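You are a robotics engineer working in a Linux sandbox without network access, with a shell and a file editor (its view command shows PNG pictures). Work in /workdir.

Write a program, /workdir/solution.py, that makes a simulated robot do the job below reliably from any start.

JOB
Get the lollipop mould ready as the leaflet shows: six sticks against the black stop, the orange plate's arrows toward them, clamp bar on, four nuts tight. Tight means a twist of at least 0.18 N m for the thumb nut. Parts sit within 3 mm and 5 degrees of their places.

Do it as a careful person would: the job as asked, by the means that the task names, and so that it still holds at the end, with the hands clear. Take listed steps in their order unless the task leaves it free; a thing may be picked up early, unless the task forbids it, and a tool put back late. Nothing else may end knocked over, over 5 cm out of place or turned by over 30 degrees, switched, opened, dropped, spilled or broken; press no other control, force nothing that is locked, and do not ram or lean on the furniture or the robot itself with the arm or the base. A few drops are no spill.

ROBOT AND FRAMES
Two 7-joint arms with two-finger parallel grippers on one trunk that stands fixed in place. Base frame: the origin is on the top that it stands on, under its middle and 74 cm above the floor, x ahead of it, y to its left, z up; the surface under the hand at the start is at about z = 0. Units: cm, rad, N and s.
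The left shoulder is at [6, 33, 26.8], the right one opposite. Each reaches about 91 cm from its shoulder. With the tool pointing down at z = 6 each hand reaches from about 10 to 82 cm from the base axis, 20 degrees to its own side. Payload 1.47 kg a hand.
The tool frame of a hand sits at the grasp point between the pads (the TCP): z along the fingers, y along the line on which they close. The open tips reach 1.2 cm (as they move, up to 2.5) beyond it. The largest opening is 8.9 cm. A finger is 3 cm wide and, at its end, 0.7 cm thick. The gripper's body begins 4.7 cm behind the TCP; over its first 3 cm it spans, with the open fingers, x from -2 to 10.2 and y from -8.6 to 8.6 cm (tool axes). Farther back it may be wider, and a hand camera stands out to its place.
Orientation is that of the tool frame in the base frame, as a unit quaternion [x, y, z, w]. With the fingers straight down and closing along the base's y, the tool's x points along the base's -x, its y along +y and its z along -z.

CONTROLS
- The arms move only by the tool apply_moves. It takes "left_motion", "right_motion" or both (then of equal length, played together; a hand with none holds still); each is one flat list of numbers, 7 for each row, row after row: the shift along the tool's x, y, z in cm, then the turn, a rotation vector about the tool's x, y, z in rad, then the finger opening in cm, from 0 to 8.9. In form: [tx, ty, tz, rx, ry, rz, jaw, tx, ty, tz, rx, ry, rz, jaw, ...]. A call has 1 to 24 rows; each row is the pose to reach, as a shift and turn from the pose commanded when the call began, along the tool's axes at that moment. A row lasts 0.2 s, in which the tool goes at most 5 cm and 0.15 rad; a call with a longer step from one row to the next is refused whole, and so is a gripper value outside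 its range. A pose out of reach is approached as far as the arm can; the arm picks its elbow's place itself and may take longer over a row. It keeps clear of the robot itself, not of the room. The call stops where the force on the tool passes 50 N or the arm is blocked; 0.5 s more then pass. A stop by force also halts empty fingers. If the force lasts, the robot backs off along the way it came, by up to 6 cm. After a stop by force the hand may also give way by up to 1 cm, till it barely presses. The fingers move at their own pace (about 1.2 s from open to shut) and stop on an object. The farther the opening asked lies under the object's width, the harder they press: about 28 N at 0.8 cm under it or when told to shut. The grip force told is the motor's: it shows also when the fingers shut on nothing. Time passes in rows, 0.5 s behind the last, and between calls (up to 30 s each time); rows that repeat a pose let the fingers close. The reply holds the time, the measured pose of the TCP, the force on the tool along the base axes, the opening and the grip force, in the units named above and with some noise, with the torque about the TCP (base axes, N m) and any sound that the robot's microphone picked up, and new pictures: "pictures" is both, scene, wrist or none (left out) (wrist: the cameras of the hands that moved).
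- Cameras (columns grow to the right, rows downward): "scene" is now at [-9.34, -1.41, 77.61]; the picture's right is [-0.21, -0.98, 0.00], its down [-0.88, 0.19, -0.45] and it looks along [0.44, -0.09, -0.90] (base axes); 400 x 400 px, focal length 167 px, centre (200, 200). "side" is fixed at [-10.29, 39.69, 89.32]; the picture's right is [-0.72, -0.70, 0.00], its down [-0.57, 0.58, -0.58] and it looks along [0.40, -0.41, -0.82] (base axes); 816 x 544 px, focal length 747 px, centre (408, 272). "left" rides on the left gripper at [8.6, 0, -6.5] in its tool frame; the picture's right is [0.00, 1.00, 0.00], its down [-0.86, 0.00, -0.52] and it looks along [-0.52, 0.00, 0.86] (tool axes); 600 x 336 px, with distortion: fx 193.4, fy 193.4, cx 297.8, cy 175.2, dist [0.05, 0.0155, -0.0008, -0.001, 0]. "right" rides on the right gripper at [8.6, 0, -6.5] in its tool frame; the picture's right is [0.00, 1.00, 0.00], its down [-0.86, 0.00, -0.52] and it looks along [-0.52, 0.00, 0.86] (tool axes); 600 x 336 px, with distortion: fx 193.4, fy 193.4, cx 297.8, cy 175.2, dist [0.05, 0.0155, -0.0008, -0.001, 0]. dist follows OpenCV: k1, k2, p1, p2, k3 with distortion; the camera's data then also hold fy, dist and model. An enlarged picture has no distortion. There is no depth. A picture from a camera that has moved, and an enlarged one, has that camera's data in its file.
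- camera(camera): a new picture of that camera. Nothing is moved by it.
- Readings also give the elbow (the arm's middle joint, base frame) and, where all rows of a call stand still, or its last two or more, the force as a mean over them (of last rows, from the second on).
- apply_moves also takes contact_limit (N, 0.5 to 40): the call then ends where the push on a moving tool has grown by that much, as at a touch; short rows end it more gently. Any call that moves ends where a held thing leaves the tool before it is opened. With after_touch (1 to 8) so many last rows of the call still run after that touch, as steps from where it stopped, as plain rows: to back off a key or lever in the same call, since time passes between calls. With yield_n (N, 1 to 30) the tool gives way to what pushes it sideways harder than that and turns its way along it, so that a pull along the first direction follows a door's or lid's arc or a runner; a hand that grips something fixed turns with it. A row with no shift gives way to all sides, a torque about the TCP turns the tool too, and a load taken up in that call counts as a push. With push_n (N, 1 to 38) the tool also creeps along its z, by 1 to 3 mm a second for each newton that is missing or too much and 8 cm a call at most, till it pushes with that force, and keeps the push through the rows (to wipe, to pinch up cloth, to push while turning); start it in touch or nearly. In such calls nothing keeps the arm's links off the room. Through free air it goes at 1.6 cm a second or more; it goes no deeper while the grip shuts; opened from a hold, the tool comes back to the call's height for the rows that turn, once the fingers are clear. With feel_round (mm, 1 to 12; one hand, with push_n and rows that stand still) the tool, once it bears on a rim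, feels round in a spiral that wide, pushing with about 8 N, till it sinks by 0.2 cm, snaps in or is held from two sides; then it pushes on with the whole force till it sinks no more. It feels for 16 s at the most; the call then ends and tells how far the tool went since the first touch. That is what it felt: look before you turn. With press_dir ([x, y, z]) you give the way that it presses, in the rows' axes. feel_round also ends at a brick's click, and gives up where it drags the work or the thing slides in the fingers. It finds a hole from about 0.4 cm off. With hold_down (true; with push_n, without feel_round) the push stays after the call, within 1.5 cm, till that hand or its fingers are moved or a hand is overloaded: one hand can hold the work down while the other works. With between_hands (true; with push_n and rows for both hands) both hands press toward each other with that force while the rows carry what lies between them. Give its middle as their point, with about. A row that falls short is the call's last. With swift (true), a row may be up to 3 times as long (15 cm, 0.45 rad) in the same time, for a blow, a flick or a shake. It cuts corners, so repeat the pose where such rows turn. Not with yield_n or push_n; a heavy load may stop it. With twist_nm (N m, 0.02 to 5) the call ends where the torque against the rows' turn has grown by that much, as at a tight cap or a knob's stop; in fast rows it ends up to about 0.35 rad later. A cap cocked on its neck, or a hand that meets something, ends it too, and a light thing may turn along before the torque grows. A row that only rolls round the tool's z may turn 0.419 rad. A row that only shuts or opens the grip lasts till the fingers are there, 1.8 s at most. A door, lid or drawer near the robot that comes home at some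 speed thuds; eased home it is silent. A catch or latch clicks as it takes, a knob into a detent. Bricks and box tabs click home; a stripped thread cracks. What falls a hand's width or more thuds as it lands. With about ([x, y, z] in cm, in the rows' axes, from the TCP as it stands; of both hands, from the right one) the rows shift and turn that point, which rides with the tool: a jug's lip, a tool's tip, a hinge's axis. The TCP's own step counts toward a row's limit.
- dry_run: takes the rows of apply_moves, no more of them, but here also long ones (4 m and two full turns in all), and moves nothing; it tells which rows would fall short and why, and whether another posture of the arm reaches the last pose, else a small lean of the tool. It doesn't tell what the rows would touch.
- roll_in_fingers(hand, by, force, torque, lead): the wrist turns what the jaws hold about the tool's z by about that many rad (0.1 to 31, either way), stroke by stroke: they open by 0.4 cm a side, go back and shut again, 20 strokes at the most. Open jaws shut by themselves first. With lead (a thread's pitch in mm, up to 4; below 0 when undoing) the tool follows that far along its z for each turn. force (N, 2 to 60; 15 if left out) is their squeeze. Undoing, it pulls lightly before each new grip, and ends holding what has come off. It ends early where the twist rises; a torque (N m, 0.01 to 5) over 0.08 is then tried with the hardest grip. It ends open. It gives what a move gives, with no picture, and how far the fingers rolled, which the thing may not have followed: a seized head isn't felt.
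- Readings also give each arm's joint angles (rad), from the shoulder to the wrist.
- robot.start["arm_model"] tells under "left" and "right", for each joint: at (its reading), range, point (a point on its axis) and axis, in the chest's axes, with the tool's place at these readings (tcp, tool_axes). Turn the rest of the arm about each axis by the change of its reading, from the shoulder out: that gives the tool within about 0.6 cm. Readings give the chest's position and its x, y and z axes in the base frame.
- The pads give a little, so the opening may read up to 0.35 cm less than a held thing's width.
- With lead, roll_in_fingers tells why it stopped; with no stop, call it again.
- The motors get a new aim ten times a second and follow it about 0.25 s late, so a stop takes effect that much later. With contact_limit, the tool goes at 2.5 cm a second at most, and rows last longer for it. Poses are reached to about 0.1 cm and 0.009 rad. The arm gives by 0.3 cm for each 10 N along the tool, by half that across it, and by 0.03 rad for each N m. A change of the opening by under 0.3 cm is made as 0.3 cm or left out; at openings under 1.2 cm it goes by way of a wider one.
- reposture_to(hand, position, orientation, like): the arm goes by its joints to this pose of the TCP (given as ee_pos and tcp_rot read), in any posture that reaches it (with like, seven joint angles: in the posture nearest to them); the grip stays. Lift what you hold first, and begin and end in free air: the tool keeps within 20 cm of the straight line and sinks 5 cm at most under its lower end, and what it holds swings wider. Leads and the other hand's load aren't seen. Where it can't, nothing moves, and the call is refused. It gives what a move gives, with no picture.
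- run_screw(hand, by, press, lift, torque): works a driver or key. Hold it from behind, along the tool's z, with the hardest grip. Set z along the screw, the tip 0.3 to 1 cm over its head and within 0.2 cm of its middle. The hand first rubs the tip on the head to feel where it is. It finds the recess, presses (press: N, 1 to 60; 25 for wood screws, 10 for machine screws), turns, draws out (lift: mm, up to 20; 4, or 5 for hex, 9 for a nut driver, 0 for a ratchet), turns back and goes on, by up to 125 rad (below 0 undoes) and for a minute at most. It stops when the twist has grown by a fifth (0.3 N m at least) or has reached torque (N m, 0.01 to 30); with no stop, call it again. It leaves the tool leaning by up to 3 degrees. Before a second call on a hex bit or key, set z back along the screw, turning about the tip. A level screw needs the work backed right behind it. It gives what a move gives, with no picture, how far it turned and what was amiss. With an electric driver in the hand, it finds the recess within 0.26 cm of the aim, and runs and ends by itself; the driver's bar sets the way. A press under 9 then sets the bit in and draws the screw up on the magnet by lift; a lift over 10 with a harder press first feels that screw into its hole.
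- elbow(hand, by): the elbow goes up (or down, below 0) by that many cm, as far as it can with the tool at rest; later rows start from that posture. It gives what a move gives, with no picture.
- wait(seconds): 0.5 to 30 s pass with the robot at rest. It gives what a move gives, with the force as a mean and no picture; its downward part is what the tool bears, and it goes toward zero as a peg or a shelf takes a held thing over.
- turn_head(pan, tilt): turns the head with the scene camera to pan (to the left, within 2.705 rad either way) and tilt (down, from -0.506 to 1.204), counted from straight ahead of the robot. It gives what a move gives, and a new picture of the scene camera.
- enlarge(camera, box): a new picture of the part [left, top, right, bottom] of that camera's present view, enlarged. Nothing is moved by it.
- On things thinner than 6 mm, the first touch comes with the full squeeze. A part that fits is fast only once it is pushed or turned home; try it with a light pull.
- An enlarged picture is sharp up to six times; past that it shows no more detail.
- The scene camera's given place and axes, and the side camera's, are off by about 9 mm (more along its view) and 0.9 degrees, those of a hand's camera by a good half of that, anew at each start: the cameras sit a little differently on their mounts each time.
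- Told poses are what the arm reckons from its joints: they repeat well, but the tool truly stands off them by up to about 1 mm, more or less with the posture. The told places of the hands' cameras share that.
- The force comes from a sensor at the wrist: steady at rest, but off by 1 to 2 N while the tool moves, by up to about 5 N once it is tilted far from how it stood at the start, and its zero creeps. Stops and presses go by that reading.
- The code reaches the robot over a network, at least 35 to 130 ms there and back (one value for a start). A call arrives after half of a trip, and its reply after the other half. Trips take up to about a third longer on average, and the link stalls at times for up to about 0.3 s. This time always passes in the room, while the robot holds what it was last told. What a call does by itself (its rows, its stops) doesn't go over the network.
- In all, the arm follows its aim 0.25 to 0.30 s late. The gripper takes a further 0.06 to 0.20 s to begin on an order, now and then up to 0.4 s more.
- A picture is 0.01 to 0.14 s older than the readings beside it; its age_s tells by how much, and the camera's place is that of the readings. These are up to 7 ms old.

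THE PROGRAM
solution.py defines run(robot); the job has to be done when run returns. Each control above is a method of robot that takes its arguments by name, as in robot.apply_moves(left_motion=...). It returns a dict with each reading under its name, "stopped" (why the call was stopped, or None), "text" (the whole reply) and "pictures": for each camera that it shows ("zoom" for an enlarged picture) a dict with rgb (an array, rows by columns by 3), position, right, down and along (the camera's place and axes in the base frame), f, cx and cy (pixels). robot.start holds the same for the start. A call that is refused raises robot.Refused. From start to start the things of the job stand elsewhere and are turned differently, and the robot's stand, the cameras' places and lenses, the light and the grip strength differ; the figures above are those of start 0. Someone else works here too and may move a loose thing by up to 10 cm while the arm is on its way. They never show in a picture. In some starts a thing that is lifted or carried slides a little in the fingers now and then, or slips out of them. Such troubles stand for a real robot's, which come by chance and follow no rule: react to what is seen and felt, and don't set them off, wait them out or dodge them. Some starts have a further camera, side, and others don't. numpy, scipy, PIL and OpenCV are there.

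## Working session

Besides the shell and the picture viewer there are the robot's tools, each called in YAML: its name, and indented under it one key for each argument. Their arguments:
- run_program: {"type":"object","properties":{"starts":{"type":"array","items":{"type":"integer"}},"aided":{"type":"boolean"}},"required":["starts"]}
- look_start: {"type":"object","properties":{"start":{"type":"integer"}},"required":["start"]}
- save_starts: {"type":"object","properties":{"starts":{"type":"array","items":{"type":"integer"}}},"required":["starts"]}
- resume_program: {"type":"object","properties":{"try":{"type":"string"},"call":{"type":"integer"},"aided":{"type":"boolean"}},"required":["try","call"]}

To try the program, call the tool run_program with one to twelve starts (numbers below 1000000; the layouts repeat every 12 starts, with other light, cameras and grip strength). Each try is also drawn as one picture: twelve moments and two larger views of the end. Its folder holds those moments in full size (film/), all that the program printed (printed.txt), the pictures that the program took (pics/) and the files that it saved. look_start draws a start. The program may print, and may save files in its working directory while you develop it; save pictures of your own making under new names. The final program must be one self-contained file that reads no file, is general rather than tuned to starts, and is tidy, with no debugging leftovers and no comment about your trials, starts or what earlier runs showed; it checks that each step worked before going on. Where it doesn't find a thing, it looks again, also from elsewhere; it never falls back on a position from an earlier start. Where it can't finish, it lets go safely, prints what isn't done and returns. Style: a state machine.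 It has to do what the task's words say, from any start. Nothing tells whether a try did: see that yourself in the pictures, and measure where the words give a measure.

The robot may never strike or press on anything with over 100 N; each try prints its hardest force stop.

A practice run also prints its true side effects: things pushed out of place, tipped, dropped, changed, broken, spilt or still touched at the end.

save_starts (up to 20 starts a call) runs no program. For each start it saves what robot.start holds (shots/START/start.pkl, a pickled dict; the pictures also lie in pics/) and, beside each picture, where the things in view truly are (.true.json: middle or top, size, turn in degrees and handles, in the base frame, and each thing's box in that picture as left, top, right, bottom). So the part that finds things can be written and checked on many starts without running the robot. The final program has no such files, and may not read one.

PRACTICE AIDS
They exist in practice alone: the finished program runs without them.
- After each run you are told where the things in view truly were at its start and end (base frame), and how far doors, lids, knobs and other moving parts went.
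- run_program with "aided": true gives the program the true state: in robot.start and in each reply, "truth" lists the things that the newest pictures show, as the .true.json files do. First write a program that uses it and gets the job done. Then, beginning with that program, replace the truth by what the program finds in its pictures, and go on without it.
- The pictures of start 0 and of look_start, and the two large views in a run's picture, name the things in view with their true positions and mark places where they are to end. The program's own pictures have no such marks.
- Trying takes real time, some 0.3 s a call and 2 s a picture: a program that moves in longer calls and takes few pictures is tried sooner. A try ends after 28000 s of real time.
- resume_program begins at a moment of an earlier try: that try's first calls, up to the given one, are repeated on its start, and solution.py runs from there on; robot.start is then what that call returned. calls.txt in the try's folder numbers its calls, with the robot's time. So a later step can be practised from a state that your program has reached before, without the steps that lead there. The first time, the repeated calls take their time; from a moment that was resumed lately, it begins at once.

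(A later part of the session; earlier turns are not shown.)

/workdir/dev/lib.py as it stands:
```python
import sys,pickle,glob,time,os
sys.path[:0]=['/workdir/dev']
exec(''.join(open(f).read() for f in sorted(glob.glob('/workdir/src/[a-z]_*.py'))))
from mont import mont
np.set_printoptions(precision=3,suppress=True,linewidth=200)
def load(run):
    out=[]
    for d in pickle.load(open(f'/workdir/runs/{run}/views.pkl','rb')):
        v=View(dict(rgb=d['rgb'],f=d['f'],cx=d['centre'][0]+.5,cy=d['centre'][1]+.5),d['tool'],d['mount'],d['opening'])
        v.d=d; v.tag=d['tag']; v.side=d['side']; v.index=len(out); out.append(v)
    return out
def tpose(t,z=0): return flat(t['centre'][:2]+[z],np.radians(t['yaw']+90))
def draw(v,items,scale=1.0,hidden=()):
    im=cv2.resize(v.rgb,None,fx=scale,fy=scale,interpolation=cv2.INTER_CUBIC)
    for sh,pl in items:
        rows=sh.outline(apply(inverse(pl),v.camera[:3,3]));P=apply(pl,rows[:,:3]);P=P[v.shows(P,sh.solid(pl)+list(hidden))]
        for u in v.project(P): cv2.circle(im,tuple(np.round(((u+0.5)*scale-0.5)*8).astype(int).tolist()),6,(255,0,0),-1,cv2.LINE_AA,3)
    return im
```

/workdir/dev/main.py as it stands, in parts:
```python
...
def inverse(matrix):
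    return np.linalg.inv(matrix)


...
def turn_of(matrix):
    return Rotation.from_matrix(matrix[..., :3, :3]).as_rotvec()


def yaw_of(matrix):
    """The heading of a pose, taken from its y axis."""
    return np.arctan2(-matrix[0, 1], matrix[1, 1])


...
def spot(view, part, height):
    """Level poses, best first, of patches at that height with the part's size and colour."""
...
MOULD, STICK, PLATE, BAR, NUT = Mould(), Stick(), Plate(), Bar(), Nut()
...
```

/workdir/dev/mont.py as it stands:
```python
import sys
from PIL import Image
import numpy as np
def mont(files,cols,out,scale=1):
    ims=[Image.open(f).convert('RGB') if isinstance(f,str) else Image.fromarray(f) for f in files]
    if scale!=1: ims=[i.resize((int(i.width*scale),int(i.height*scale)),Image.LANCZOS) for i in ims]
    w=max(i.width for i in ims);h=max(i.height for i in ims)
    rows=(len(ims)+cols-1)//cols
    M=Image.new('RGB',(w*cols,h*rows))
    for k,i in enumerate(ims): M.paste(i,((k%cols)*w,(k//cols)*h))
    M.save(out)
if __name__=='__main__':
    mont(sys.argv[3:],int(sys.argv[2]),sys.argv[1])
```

```bash
cd /workdir/dev && cat > w5.py <<'E'
from lib import *
O=pickle.load(open('../runs/012_start0/pos.pkl','rb'))
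q0=O[0][2]
for k,(G,T,q) in enumerate(O):
    print(k,np.round((G-O[0][0])[:3,3]*10,1),'e',np.round((T-G)[:3,3]*10,1),np.round(turn_of(T@inverse(G))*1e3).astype(int),np.round((q-q0)*1e3).astype(int))
E
python3 w5.py | sed 's/  */ /g'
```

```text
0 [0. 0. 0.] e [0.2 0.1 0. ] [ 2 -2 2] [0 0 0 0 0 0 0]
1 [0. 0. 0.] e [0.3 0. 0.1] [ 2 -2 2] [0 0 0 0 0 0 0]
2 [0. 0. 0.] e [0.2 0. 0.1] [ 2 -2 2] [0 0 0 0 0 0 0]
3 [0. 0. 0.] e [0.2 0. 0.1] [ 2 -2 2] [0 0 0 0 0 0 0]
4 [0. 0. 0.] e [0.2 0. 0.1] [ 2 -2 2] [0 0 0 0 0 0 0]
5 [0. 0. 0.] e [0.2 0. 0.1] [ 2 -2 2] [0 0 0 0 0 0 0]
6 [0. 0.2 0. ] e [ 0.2 -0.2 0.1] [ 2 -2 2] [0 0 0 0 0 0 0]
7 [0. 0.4 0. ] e [ 0.2 -0.4 0.1] [ 2 -2 2] [0 0 0 0 0 0 0]
8 [0. 0.6 0. ] e [0.3 0.4 0. ] [ 2 -2 2] [-2 -4 0 2 0 0 -1]
9 [0. 0.8 0. ] e [0.1 0. 0. ] [ 2 -2 2] [-2 -4 0 2 0 0 -1]
10 [0. 1. 0.] e [ 0.1 -0.2 0. ] [ 2 -2 2] [-2 -4 0 2 0 0 -1]
11 [0. 1.2 0. ] e [ 0.1 -0.4 0. ] [ 2 -2 2] [-2 -4 0 2 0 0 -1]
12 [0. 1.4 0. ] e [ 0.1 -0.6 0. ] [ 2 -2 2] [-2 -4 0 2 0 0 -1]
13 [0. 1.6 0. ] e [ 0.3 0.4 -0.1] [ 2 -2 2] [-2 -5 -2 6 0 0 -3]
14 [0. 1.8 0. ] e [0.3 0.1 0. ] [ 2 -2 2] [-2 -5 -2 6 0 0 -3]
15 [0. 2. 0.] e [ 0.3 -0.1 0. ] [ 2 -2 2] [-2 -5 -2 6 0 0 -3]
16 [0. 2.2 0. ] e [ 0.3 -0.3 0. ] [ 2 -2 2] [-2 -5 -2 6 0 0 -3]
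17 [0. 2.4 0. ] e [-0.5 0.5 -0.2] [ 2 -2 2] [ -2 -11 0 9 2 0 -3]
18 [0. 2.2 0. ] e [-0.8 -0.3 -0.1] [ 2 -2 2] [-2 -7 0 7 2 0 -1]
19 [0. 2. 0.] e [-0.8 -0.2 -0.1] [ 2 -2 2] [-2 -7 0 7 2 0 -1]
20 [0. 1.8 0. ] e [-0.8 0. -0.1] [ 2 -2 2] [-2 -7 0 7 2 0 -1]
21 [0. 1.6 0. ] e [-0.8 0.2 -0.1] [ 2 -2 2] [-2 -7 0 7 2 0 -1]
22 [0. 1.4 0. ] e [ 0.5 0.3 -0.3] [ 2 -2 2] [-2 -5 0 6 0 0 -3]
23 [0. 1.2 0. ] e [ 0.4 0.4 -0.4] [ 2 -2 2] [-2 -5 0 6 0 0 -3]
24 [0. 1. 0.] e [ 0.1 -0.3 -0.2] [ 2 -2 2] [-2 -2 0 2 0 0 -1]
25 [0. 0.8 0. ] e [ 0.2 0. -0.2] [ 2 -2 2] [-2 -2 0 2 0 0 -1]
26 [0. 0.6 0. ] e [ 0.2 0.2 -0.2] [ 2 -2 2] [-2 -2 0 2 0 0 -1]
27 [0. 0.4 0. ] e [ 0.2 0.4 -0.2] [ 2 -2 2] [-2 -2 0 2 0 0 -1]
28 [0. 0.2 0. ] e [ 0.2 0.5 -0.2] [ 2 -2 2] [-2 -2 0 2 0 0 -1]
29 [0. 0. 0.] e [-0.2 -0.2 -0.3] [ 2 -2 2] [0 0 2 0 2 0 0]
30 [ 0. 0. 10.] e [ 0.1 -0.5 0.6] [ 0 -2 4] [ -2 -24 2 -12 2 35 -1]
31 [0. 0. 0.] e [-0.1 -0. -0.4] [ 2 -2 4] [-4 0 3 0 2 0 -1]
32 [ 0. 0. 10.] e [ 0. -0.1 0.1] [ 0 -2 4] [ -4 -24 3 -12 2 35 -1]
33 [0. 0. 0.] e [ 0.1 -0.1 0.1] [ 2 -2 4] [-6 0 5 -1 2 2 -1]
34 [ 0. 0. 10.] e [0.1 0. 0.6] [ 0 -2 4] [ -6 -26 5 -10 4 35 -3]
35 [0. 0. 0.] e [-0.1 0. 0. ] [ 2 -2 4] [-7 -2 7 0 2 2 -1]
36 [ 0. 0. 10.] e [-0.1 0.1 0.2] [ 0 -2 4] [ -7 -26 7 -10 4 35 -3]
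37 [0. 0. 0.] e [ 0.1 -0. -0.1] [ 2 -2 4] [-9 -2 9 0 4 2 -1]
38 [ 0. 0. 10.] e [ 0.2 -0.4 0.4] [ 0 -2 4] [ -9 -24 9 -12 4 35 -3]
39 [0. 0. 0.] e [ 0.3 0. -0.5] [ 2 -2 4] [-11 0 10 0 4 0 -3]
40 [ 0. 0. 10.] e [ 0. -0.2 -0.1] [ 0 -2 4] [-13 -24 10 -12 6 33 -3]
41 [0. 0. 0.] e [ 0. -0.1 0.4] [ 2 -2 4] [-13 -2 12 -1 4 2 -3]
42 [0. 0. 0.] e [ 0.1 -0.1 0.5] [ 2 -2 4] [-13 -2 12 -1 4 2 -3]
43 [ 0. 0. -1.5] e [ 0.3 -0.4 -0.3] [ 2 -2 4] [-13 3 12 0 4 -5 -3]
44 [ 0. 0. -3.] e [ 0.2 -0.1 0.2] [ 2 -2 4] [-13 7 12 2 4 -9 -3]
45 [ 0. 0. -4.5] e [ 0.5 -0.3 -0.4] [ 2 -2 4] [-14 12 12 4 4 -16 -3]
46 [ 0. 0. -6.] e [0.2 0. 0.1] [ 2 -2 4] [-14 14 14 6 4 -19 -3]
47 [ 0. 0. -7.5] e [ 0.2 -0. 0.3] [ 2 -2 4] [-14 16 14 7 4 -24 -3]
48 [ 0. 0. -9.] e [ 0.1 -0.2 -0.4] [ 2 -2 4] [-14 23 14 9 4 -31 -1]
49 [ 0. 0. -10.5] e [ 0.2 -0.3 -0.1] [ 2 -2 4] [-14 24 14 11 4 -35 -1]
50 [ 0. 0. -12.] e [ 0.2 -0.4 -0.2] [ 2 -2 4] [-14 28 14 11 4 -40 -1]
51 [ 0. 0. -13.5] e [ 0.1 -0.1 0.1] [ 2 -2 4] [-14 31 14 14 2 -45 -1]
52 [ 0.8 0.3 -1.3] e [ 0.3 -0.1 0.3] [ 2 -2 6] [-16 0 14 2 4 -3 -5]
53 [ 0.4 -0.5 0.6] e [ 0.6 -0.3 -0.4] [ 0 -2 -1] [-14 2 14 -3 4 0 -12]
54 [0.3 0. 0.5] e [-0.4 0.3 0.4] [ 0 -2 -4] [-14 -5 14 2 6 2 -12]
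55 [-0.2 -0.5 0.6] e [-0.1 0.4 -0.6] [ 2 -2 -2] [-16 -2 16 0 6 0 -3]
56 [-0.3 -0.8 -0.3] e [-0.4 -0.2 0.5] [ 2 -2 2] [-14 0 17 -1 6 0 -1]
57 [-0.3 1.3 1. ] e [-0. 0.1 0.3] [ 2 -2 2] [-16 -9 16 4 6 3 -5]
58 [-1.9 -0.2 -0.4] e [-0. -0.2 0.5] [ 2 -2 -1] [-16 -4 19 2 6 0 9]
59 [ 0.2 2.1 -1.1] e [-0. 0.4 -0.3] [ 2 -2 3] [-18 -5 14 9 6 -3 -7]
60 [2. 0.6 0.7] e [-0. 0.4 0.3] [ 2 -2 0] [-20 -4 14 0 4 3 -8]
61 [-1.6 0.2 0.1] e [ 0.1 0.2 -0.2] [ 2 -2 -1] [-16 -5 19 4 6 0 -1]
62 [-0.7 -0.1 -0.9] e [ 0.1 0.6 -0.2] [ 2 -2 -4] [-18 0 17 4 6 -3 -3]
63 [ 0.1 0. -0.5] e [0.4 0.1 0.3] [ 2 -2 2] [-18 0 16 0 6 0 -5]
64 [ 0.9 0.3 -0.8] e [-0.5 -0.2 0.5] [ 2 -2 5] [-18 0 17 0 6 0 -5]
65 [-0.5 0.9 -1.1] e [ 0.2 0.4 -0.4] [ 2 -2 -2] [-18 -4 16 6 6 -3 -12]
66 [-0. -1.2 -0.3] e [ 0. 0.2 -0.1] [ 2 -2 -1] [-18 2 17 -3 6 0 -12]
67 [ 0.3 -1. -1.1] e [-0.2 0.1 -0.6] [ 2 -2 4] [-18 5 19 -1 6 -3 -3]
68 [-0.5 0.2 0.8] e [-0.1 -0. -0.4] [ 2 -2 5] [-18 -5 19 2 6 2 -3]
69 [ 0.3 1.2 -0.3] e [-0.6 -0.1 -0.2] [ 2 -2 4] [-20 -4 19 4 6 0 4]
70 [0.8 0.3 0.9] e [-0.3 -0.5 -0.4] [ 2 -2 -2] [-20 -2 17 -1 6 2 -5]
71 [-1.5 -0.1 -0.4] e [-0. 0.2 -0.2] [ 2 -2 0] [-18 -4 21 4 6 -2 -1]
72 [-1.5 -0.1 -0.4] e [ 0.2 0.2 -0.1] [ 2 -2 0] [-18 -4 21 4 6 -2 -1]
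73 [-1.5 -0.1 -0.4] e [ 0.2 0.2 -0.1] [ 2 -2 0] [-18 -4 21 4 6 -2 -1]
74 [-1.5 -0.1 -0.4] e [ 0.2 0.2 -0.1] [ 2 -2 0] [-18 -4 21 4 6 -2 -1]
75 [-1.5 -0.1 -0.4] e [ 0.2 0.2 -0.1] [ 2 -2 0] [-18 -4 21 4 6 -2 -1]
```

```bash
cd /workdir && sed -n '/orange plate:approach/,$p' runs/011_start27/trace.txt | grep -v "dry_r\|enlar" | sed 's/ q\[[^]]*\]//; s/stopped in row/STOP/; s/(right hand): the force on.*//' | cut -c1-170 | head -100
```

```text
== orange plate:approach t=305 call=267
268 306.9 apply R1 [26.08,-44.01,26.95] y-80.2 l0.40 w6.8 g0.1 F[0.5,0.3,-0.8] T[-0.02,0.07,0.05] 
269 312.0 repos R0 [31.26,-45.26,11.95] y98.0 l-0.00 w6.8 g0.0 F[-0.2,0.4,0.2] T[-0.07,-0.04,0.02] 
   # fit orange plate [66] sup 0.99 [31.28, -45.18, 1.52] y7.9 p0.000 r-0.000 d [0.5, 0.8, -0.2, 0.0, -0.0, -0.4]
== orange plate:pick t=312 call=270
271 313.1 apply R2 [31.32,-45.23,5.4] y98.1 l-0.00 w6.8 g0.2 F[0.3,0.1,-0.1] T[-0.02,0.04,0.01] 
272 314.7 apply R5 [31.21,-45.17,3.97] y97.7 l0.00 w6.8 g0.0 F[-0.5,0.0,0.1] T[-0.01,-0.06,0.02] 
273 315.9 apply R1 [31.23,-45.19,3.99] y97.7 l0.01 w5.6 g24.6 F[-0.1,0.1,0.9] T[-0.04,-0.12,0.08] 
274 316.9 apply R2 [31.23,-45.16,8.53] y97.7 l0.00 w5.6 g24.5 F[-0.3,-0.1,-1.4] T[0.0,-0.05,0.02] 
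== orange plate:carry t=317 call=274
276 319.6 apply R9 [25.35,-11.63,8.63] y87.7 l-0.00 w5.6 g24.3 F[-0.3,0.1,-1.2] T[-0.03,-0.06,0.01] 
== orange plate:track_mould t=320 call=276
   # fit assembly [67] sup 0.78 [14.53, -11.19, 0.19] y-2.4 p0.002 r0.000 d [0.8, 0.1, 1.0, 1.9, -0.1, -1.8]
   # fit assembly [67] sup 0.78 [14.53, -11.19, 0.19] y-2.4 p0.002 r0.000 d [0.8, 0.1, 1.0, 1.9, -0.1, -1.8]
== orange plate:lower t=320 call=277
== orange plate:measure_grip t=320 call=277
   # fit orange plate [68] sup 0.97 [25.36, -11.64, 6.1] y-2.3 p-0.001 r-0.004 d [0.2, -0.0, -0.6, 0.0, -0.0, 0.9]
   # part in tool [0.0, -0.02, 2.53] y89.9 p-0.000 r0.001
279 321.1 apply R2 [18.42,-11.44,8.56] y87.6 l0.00 w5.6 g24.9 F[-0.6,0.2,-1.6] T[-0.04,-0.08,0.02] 
280 322.0 apply R1 [18.41,-11.31,7.11] y87.6 l-0.00 w5.6 g24.8 F[-0.3,0.1,-1.5] T[-0.03,-0.04,0.02] 
281 322.8 apply R1 [18.43,-11.28,7.14] y87.6 l-0.00 w5.6 g24.8 F[-0.3,0.2,-1.5] T[-0.04,-0.04,0.02] 
282 323.6 apply R1 [18.42,-11.37,7.08] y87.6 l0.01 w5.6 g24.3 F[-0.3,0.3,-1.4] T[-0.06,-0.04,0.02] 
283 327.1 apply R14 [18.41,-11.34,4.61] y87.6 l0.00 w5.6 g24.5 F[-0.6,0.5,-0.4] T[-0.17,-0.08,0.01] 
== orange plate:release t=327 call=283
284 328.6 apply R1 [18.4,-11.35,4.52] y87.6 l0.00 w6.48 g0.1 F[-0.5,0.4,-0.3] T[-0.08,-0.07,0.02] 
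285 329.6 apply R2 [18.36,-11.41,11.95] y87.5 l-0.00 w6.48 g0.0 F[-0.4,0.3,0.0] T[-0.06,-0.06,0.02] 
== orange plate:inspect t=330 call=285
   # fit orange plate [69] sup 0.99 [18.41, -11.34, 2.12] y-2.4 p0.000 r-0.000 d [-0.1, 0.1, -0.8, 0.0, 0.0, -0.5]
== orange plate:next_step t=330 call=286
== clamp bar:find t=330 call=286
== clamp bar:survey t=330 call=286
287 330.9 apply R1 [18.38,-11.39,11.96] y87.5 l0.00 w8.88 g0.1 F[-0.4,0.1,0.3] T[-0.03,-0.05,0.01] 
288 337.7 repos R0 [30.02,-42.02,27.04] y-28.9 l0.40 w8.88 g0.0 F[0.3,0.6,-1.2] T[-0.06,0.1,0.06] 
291 339.1 apply R2 [23.93,-36.03,26.96] y-28.5 l0.40 w8.88 g0.0 F[0.4,0.5,-1.2] T[-0.05,0.13,0.06] 
293 341.4 repos R0 [23.91,4.14,26.95] y0.1 l0.40 w8.88 g0.0 F[0.3,0.5,-1.1] T[-0.09,0.11,0.04] 
296 342.6 apply R2 [18.11,9.91,27.05] y-0.0 l0.40 w8.88 g0.1 F[0.1,0.3,-1.3] T[-0.07,0.09,0.03] 
298 345.8 repos R0 [31.95,-24.01,26.97] y-86.0 l0.40 w8.88 g0.1 F[0.1,0.4,-0.6] T[-0.03,0.03,0.03] 
301 347.0 apply R2 [26.03,-18.02,26.93] y-85.9 l0.40 w8.88 g0.1 F[0.3,0.1,-0.7] T[0.01,0.05,0.03] 
303 353.4 repos R0 [29.97,3.98,27.01] y80.3 l0.40 w8.88 g0.2 F[-1.0,0.2,-0.5] T[-0.08,-0.13,0.07] 
306 354.6 apply R2 [24.03,10.01,26.95] y80.2 l0.40 w8.88 g0.1 F[-1.0,0.2,-0.5] T[-0.08,-0.13,0.06] 
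308 359.1 repos R0 [37.95,-26.22,24.8] y-174.7 l-0.01 w8.88 g0.0 F[-0.5,0.3,-0.1] T[-0.07,-0.07,0.01] 
309 362.9 repos R0 [31.98,-50.04,27.01] y-80.0 l0.40 w8.88 g0.1 F[0.3,0.4,-0.4] T[-0.05,0.05,0.04] 
312 364.1 apply R2 [25.96,-43.88,26.98] y-80.3 l0.40 w8.88 g0.0 F[0.1,0.1,-0.4] T[0.0,0.02,0.02] 
   # found ['[23.33, -46.37, 1.42] y8.0 p-0.000 r-0.000']
== clamp bar:approach t=364 call=313
314 366.4 apply R1 [26.01,-43.93,27.0] y-80.3 l0.40 w4.96 g0.0 F[0.2,0.3,-0.8] T[-0.01,0.05,0.03] 
315 370.2 repos R0 [23.87,-50.54,11.99] y98.1 l0.00 w4.96 g0.0 F[-0.1,0.1,-0.1] T[-0.04,-0.01,0.01] 
   # fit clamp bar [80] sup 0.78 [23.36, -46.29, 1.57] y7.9 p0.000 r0.000 d [0.4, 0.7, 1.6, 0.0, -0.0, -0.4]
   # fit clamp bar [80] sup 0.75 [23.36, -46.24, 1.76] y8.0 p-0.015 r0.002 d [0.5, 1.2, 3.5, -15.2, -2.1, 0.9]
== clamp bar:pick t=370 call=316
317 371.3 apply R2 [23.96,-50.43,5.41] y98.0 l-0.00 w2.96 g0.1 F[-0.5,0.2,0.0] T[-0.04,-0.07,0.01] 
318 372.7 apply R4 [23.94,-50.46,4.29] y98.0 l0.00 w2.96 g0.0 F[-0.4,0.3,-0.1] T[-0.06,-0.05,0.01] 
319 374.1 apply R1 [23.94,-50.45,4.28] y98.0 l0.00 w1.8 g22.2 F[-0.3,0.4,-0.1] T[-0.06,-0.07,0.02] 
320 375.2 apply R2 [23.88,-50.41,8.63] y98.0 l0.00 w1.8 g22.4 F[-0.3,0.1,-1.1] T[-0.07,-0.05,0.01] 
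== clamp bar:carry t=375 call=320
322 380.5 apply R22 [10.96,-6.88,8.49] y-92.4 l-0.00 w1.8 g22.4 F[-0.2,0.1,-1.6] T[0.01,-0.02,0.01] 
== clamp bar:track_mould t=380 call=322
   # fit assembly [81] sup 0.85 [14.43, -11.16, 0.13] y-2.4 p-0.001 r-0.000 d [-1.0, 0.2, -0.6, -0.5, 0.4, -1.5]
   # fit assembly [81] sup 0.85 [14.43, -11.16, 0.13] y-2.4 p-0.001 r-0.000 d [-1.0, 0.2, -0.6, -0.6, 0.4, -1.5]
== clamp bar:lower t=380 call=323
== clamp bar:measure_grip t=380 call=323
   # fit clamp bar [82] sup 0.89 [10.74, -11.05, 5.66] y177.4 p0.000 r0.005 d [0.3, -0.2, -1.3, -0.0, 0.0, -3.0]
   # fit clamp bar [82] sup 0.89 [10.74, -11.05, 5.6] y177.4 p-0.005 r0.005 d [0.3, -0.3, -1.9, -5.6, 0.0, -3.0]
   # part in tool [-4.18, -0.03, 2.83] y90.1 p-0.000 r-0.000
325 381.6 apply R1 [10.76,-6.82,8.55] y-92.5 l-0.00 w1.8 g22.0 F[-0.5,-0.1,-1.3] T[0.04,-0.07,0.01] 
326 382.4 apply R1 [10.7,-6.81,7.36] y-91.9 l0.00 w1.8 g22.1 F[-0.6,0.1,-0.7] T[0.01,-0.09,0.01] 
327 383.2 apply R1 [10.73,-6.79,7.34] y-92.4 l0.00 w1.8 g22.3 F[-0.7,0.2,-0.9] T[0.0,-0.11,0.01] 
328 384.1 apply R1 [10.73,-6.82,7.41] y-92.4 l-0.00 w1.8 g21.5 F[-0.5,-0.1,-1.3] T[0.05,-0.07,0.01] 
329 385.0 apply R1 [10.73,-6.86,7.32] y-92.2 l-0.00 w1.8 g21.9 F[-0.5,0.3,-1.1] T[-0.02,-0.08,0.01] 
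330 387.6 apply R12 [10.74,-6.8,5.75] y-92.2 l-0.00 w1.8 g22.7 F[-1.2,-0.5,0.9] T[0.0,-0.08,0.05] STOP 11 
   # TROUBLE lower it came to rest 5 mm too high
== clamp bar:recover t=388 call=330
== clamp bar:carry t=388 call=330
331 388.5 apply R1 [10.74,-6.77,8.62] y-92.3 l0.00 w1.8 g21.8 F[-0.1,0.2,-1.1] T[0.02,-0.02,0.01] 
333 389.4 apply R1 [10.73,-6.89,8.57] y-92.2 l0.00 w1.8 g22.1 F[-0.3,0.3,-1.3] T[-0.01,-0.04,0.01] 
== clamp bar:track_mould t=389 call=333
   # fit assembly [83] sup 0.85 [14.43, -11.17, 0.12] y-2.4 p-0.001 r-0.000 d [0.0, -0.0, -0.2, -0.9, 0.1, 0.6]
   # fit assembly [83] sup 0.85 [14.43, -11.17, 0.12] y-2.4 p-0.001 r-0.000 d [0.0, -0.0, -0.2, -0.9, 0.1, 0.6]
== clamp bar:lower t=389 call=334
== clamp bar:measure_grip t=389 call=334
   # fit clamp bar [84] sup 0.89 [10.53, -11.18, 5.72] y177.6 p-0.001 r0.002 d [-0.0, 1.2, -0.1, -0.0, -0.0, 0.5]
   # fit clamp bar [84] sup 0.91 [10.54, -11.05, 5.68] y177.7 p-0.005 r0.002 d [-0.0, -0.1, -0.5, -4.3, 0.0, 0.6]
   # part in tool [-4.29, -0.02, 2.84] y90.1 p-0.000 r-0.000
336 390.5 apply R1 [10.77,-6.7,8.55] y-92.2 l0.00 w1.8 g22.8 F[-0.3,0.0,-1.1] T[0.02,-0.04,0.01] 
337 391.3 apply R1 [10.66,-6.68,7.42] y-92.4 l-0.01 w1.8 g22.1 F[-1.0,0.0,-1.2] T[0.06,-0.15,0.01] 
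338 392.1 apply R1 [10.78,-6.74,7.31] y-92.4 l0.00 w1.8 g22.4 F[-0.6,0.1,-1.2] T[0.01,-0.07,0.01] 
339 393.0 apply R1 [10.68,-6.73,7.37] y-92.4 l0.00 w1.8 g22.1 F[-0.3,0.1,-0.8] T[0.02,-0.04,0.0] 
340 393.8 apply R1 [10.78,-6.66,7.39] y-91.9 l-0.00 w1.8 g21.8 F[-0.5,0.5,-0.8] T[-0.04,-0.07,0.01] 
341 395.4 apply R12 [10.77,-6.72,6.65] y-91.9 l-0.00 w1.8 g22.2 F[-0.3,0.3,-1.0] T[-0.01,-0.04,0.0] STOP 5 
   # TROUBLE lower it came to rest 14 mm too high
== clamp bar:recover t=395 call=341
== clamp bar:carry t=395 call=341
342 396.2 apply R1 [10.7,-6.65,8.6] y-91.9 l-0.00 w1.8 g21.6 F[-0.4,0.0,-1.3] T[0.02,-0.06,0.0] 
344 397.1 apply R1 [10.77,-6.75,8.58] y-92.5 l0.01 w1.8 g22.6 F[-0.3,0.1,-1.1] T[0.03,-0.06,0.0] 
== clamp bar:track_mould t=397 call=344
   # fit assembly [85] sup 0.88 [14.41, -11.2, 0.09] y-2.5 p-0.001 r0.000 d [-0.2, -0.3, -0.3, -1.4, -0.1, -1.1]
   # fit assembly [85] sup 0.87 [14.41, -11.2, 0.08] y-2.5 p-0.001 r0.000 d [-0.2, -0.4, -0.3, -1.5, -0.2, -1.2]
== clamp bar:lower t=397 call=345
== clamp bar:measure_grip t=397 call=345
   # fit clamp bar [86] sup 0.91 [10.56, -11.02, 5.72] y177.4 p-0.004 r-0.002 d [0.0, -0.1, 0.1, -0.0, 0.0, 0.3]
```

```bash
cd /workdir/dev && cat > w6.py <<'E'
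from lib import *
V=load('011_start27')
S=[v for v in V if v.tag=='clamp bar:survey']
for v in S[:6]: print(v.index,[(p[:2,3].round(1),round(np.degrees(yaw_of(p)))) for p in spot(v,BAR,1.75)])
I=[v for v in V if v.tag=='stick 3:inspect']
print([(f['support'],f['place'][:3,3],f['guess'][:3,3]) for v in I for f in v.d['fits']])
mont([S[0].rgb,S[1].rgb,I[-1].rgb,V[81].rgb],2,'m1.png')
E
python3 w6.py
```

```text
70 [(array([ 23.3, -46. ]), 9)]
71 []
72 []
73 []
74 []
75 []
[(np.float64(0.8060758086423991), array([ 13.419, -13.153,   1.925]), array([ 13.427, -13.156,   1.975])), (np.float64(0.6609940106648217), array([ 13.358, -13.17 ,   2.433]), array([ 13.427, -13.156,   1.975]))]
```

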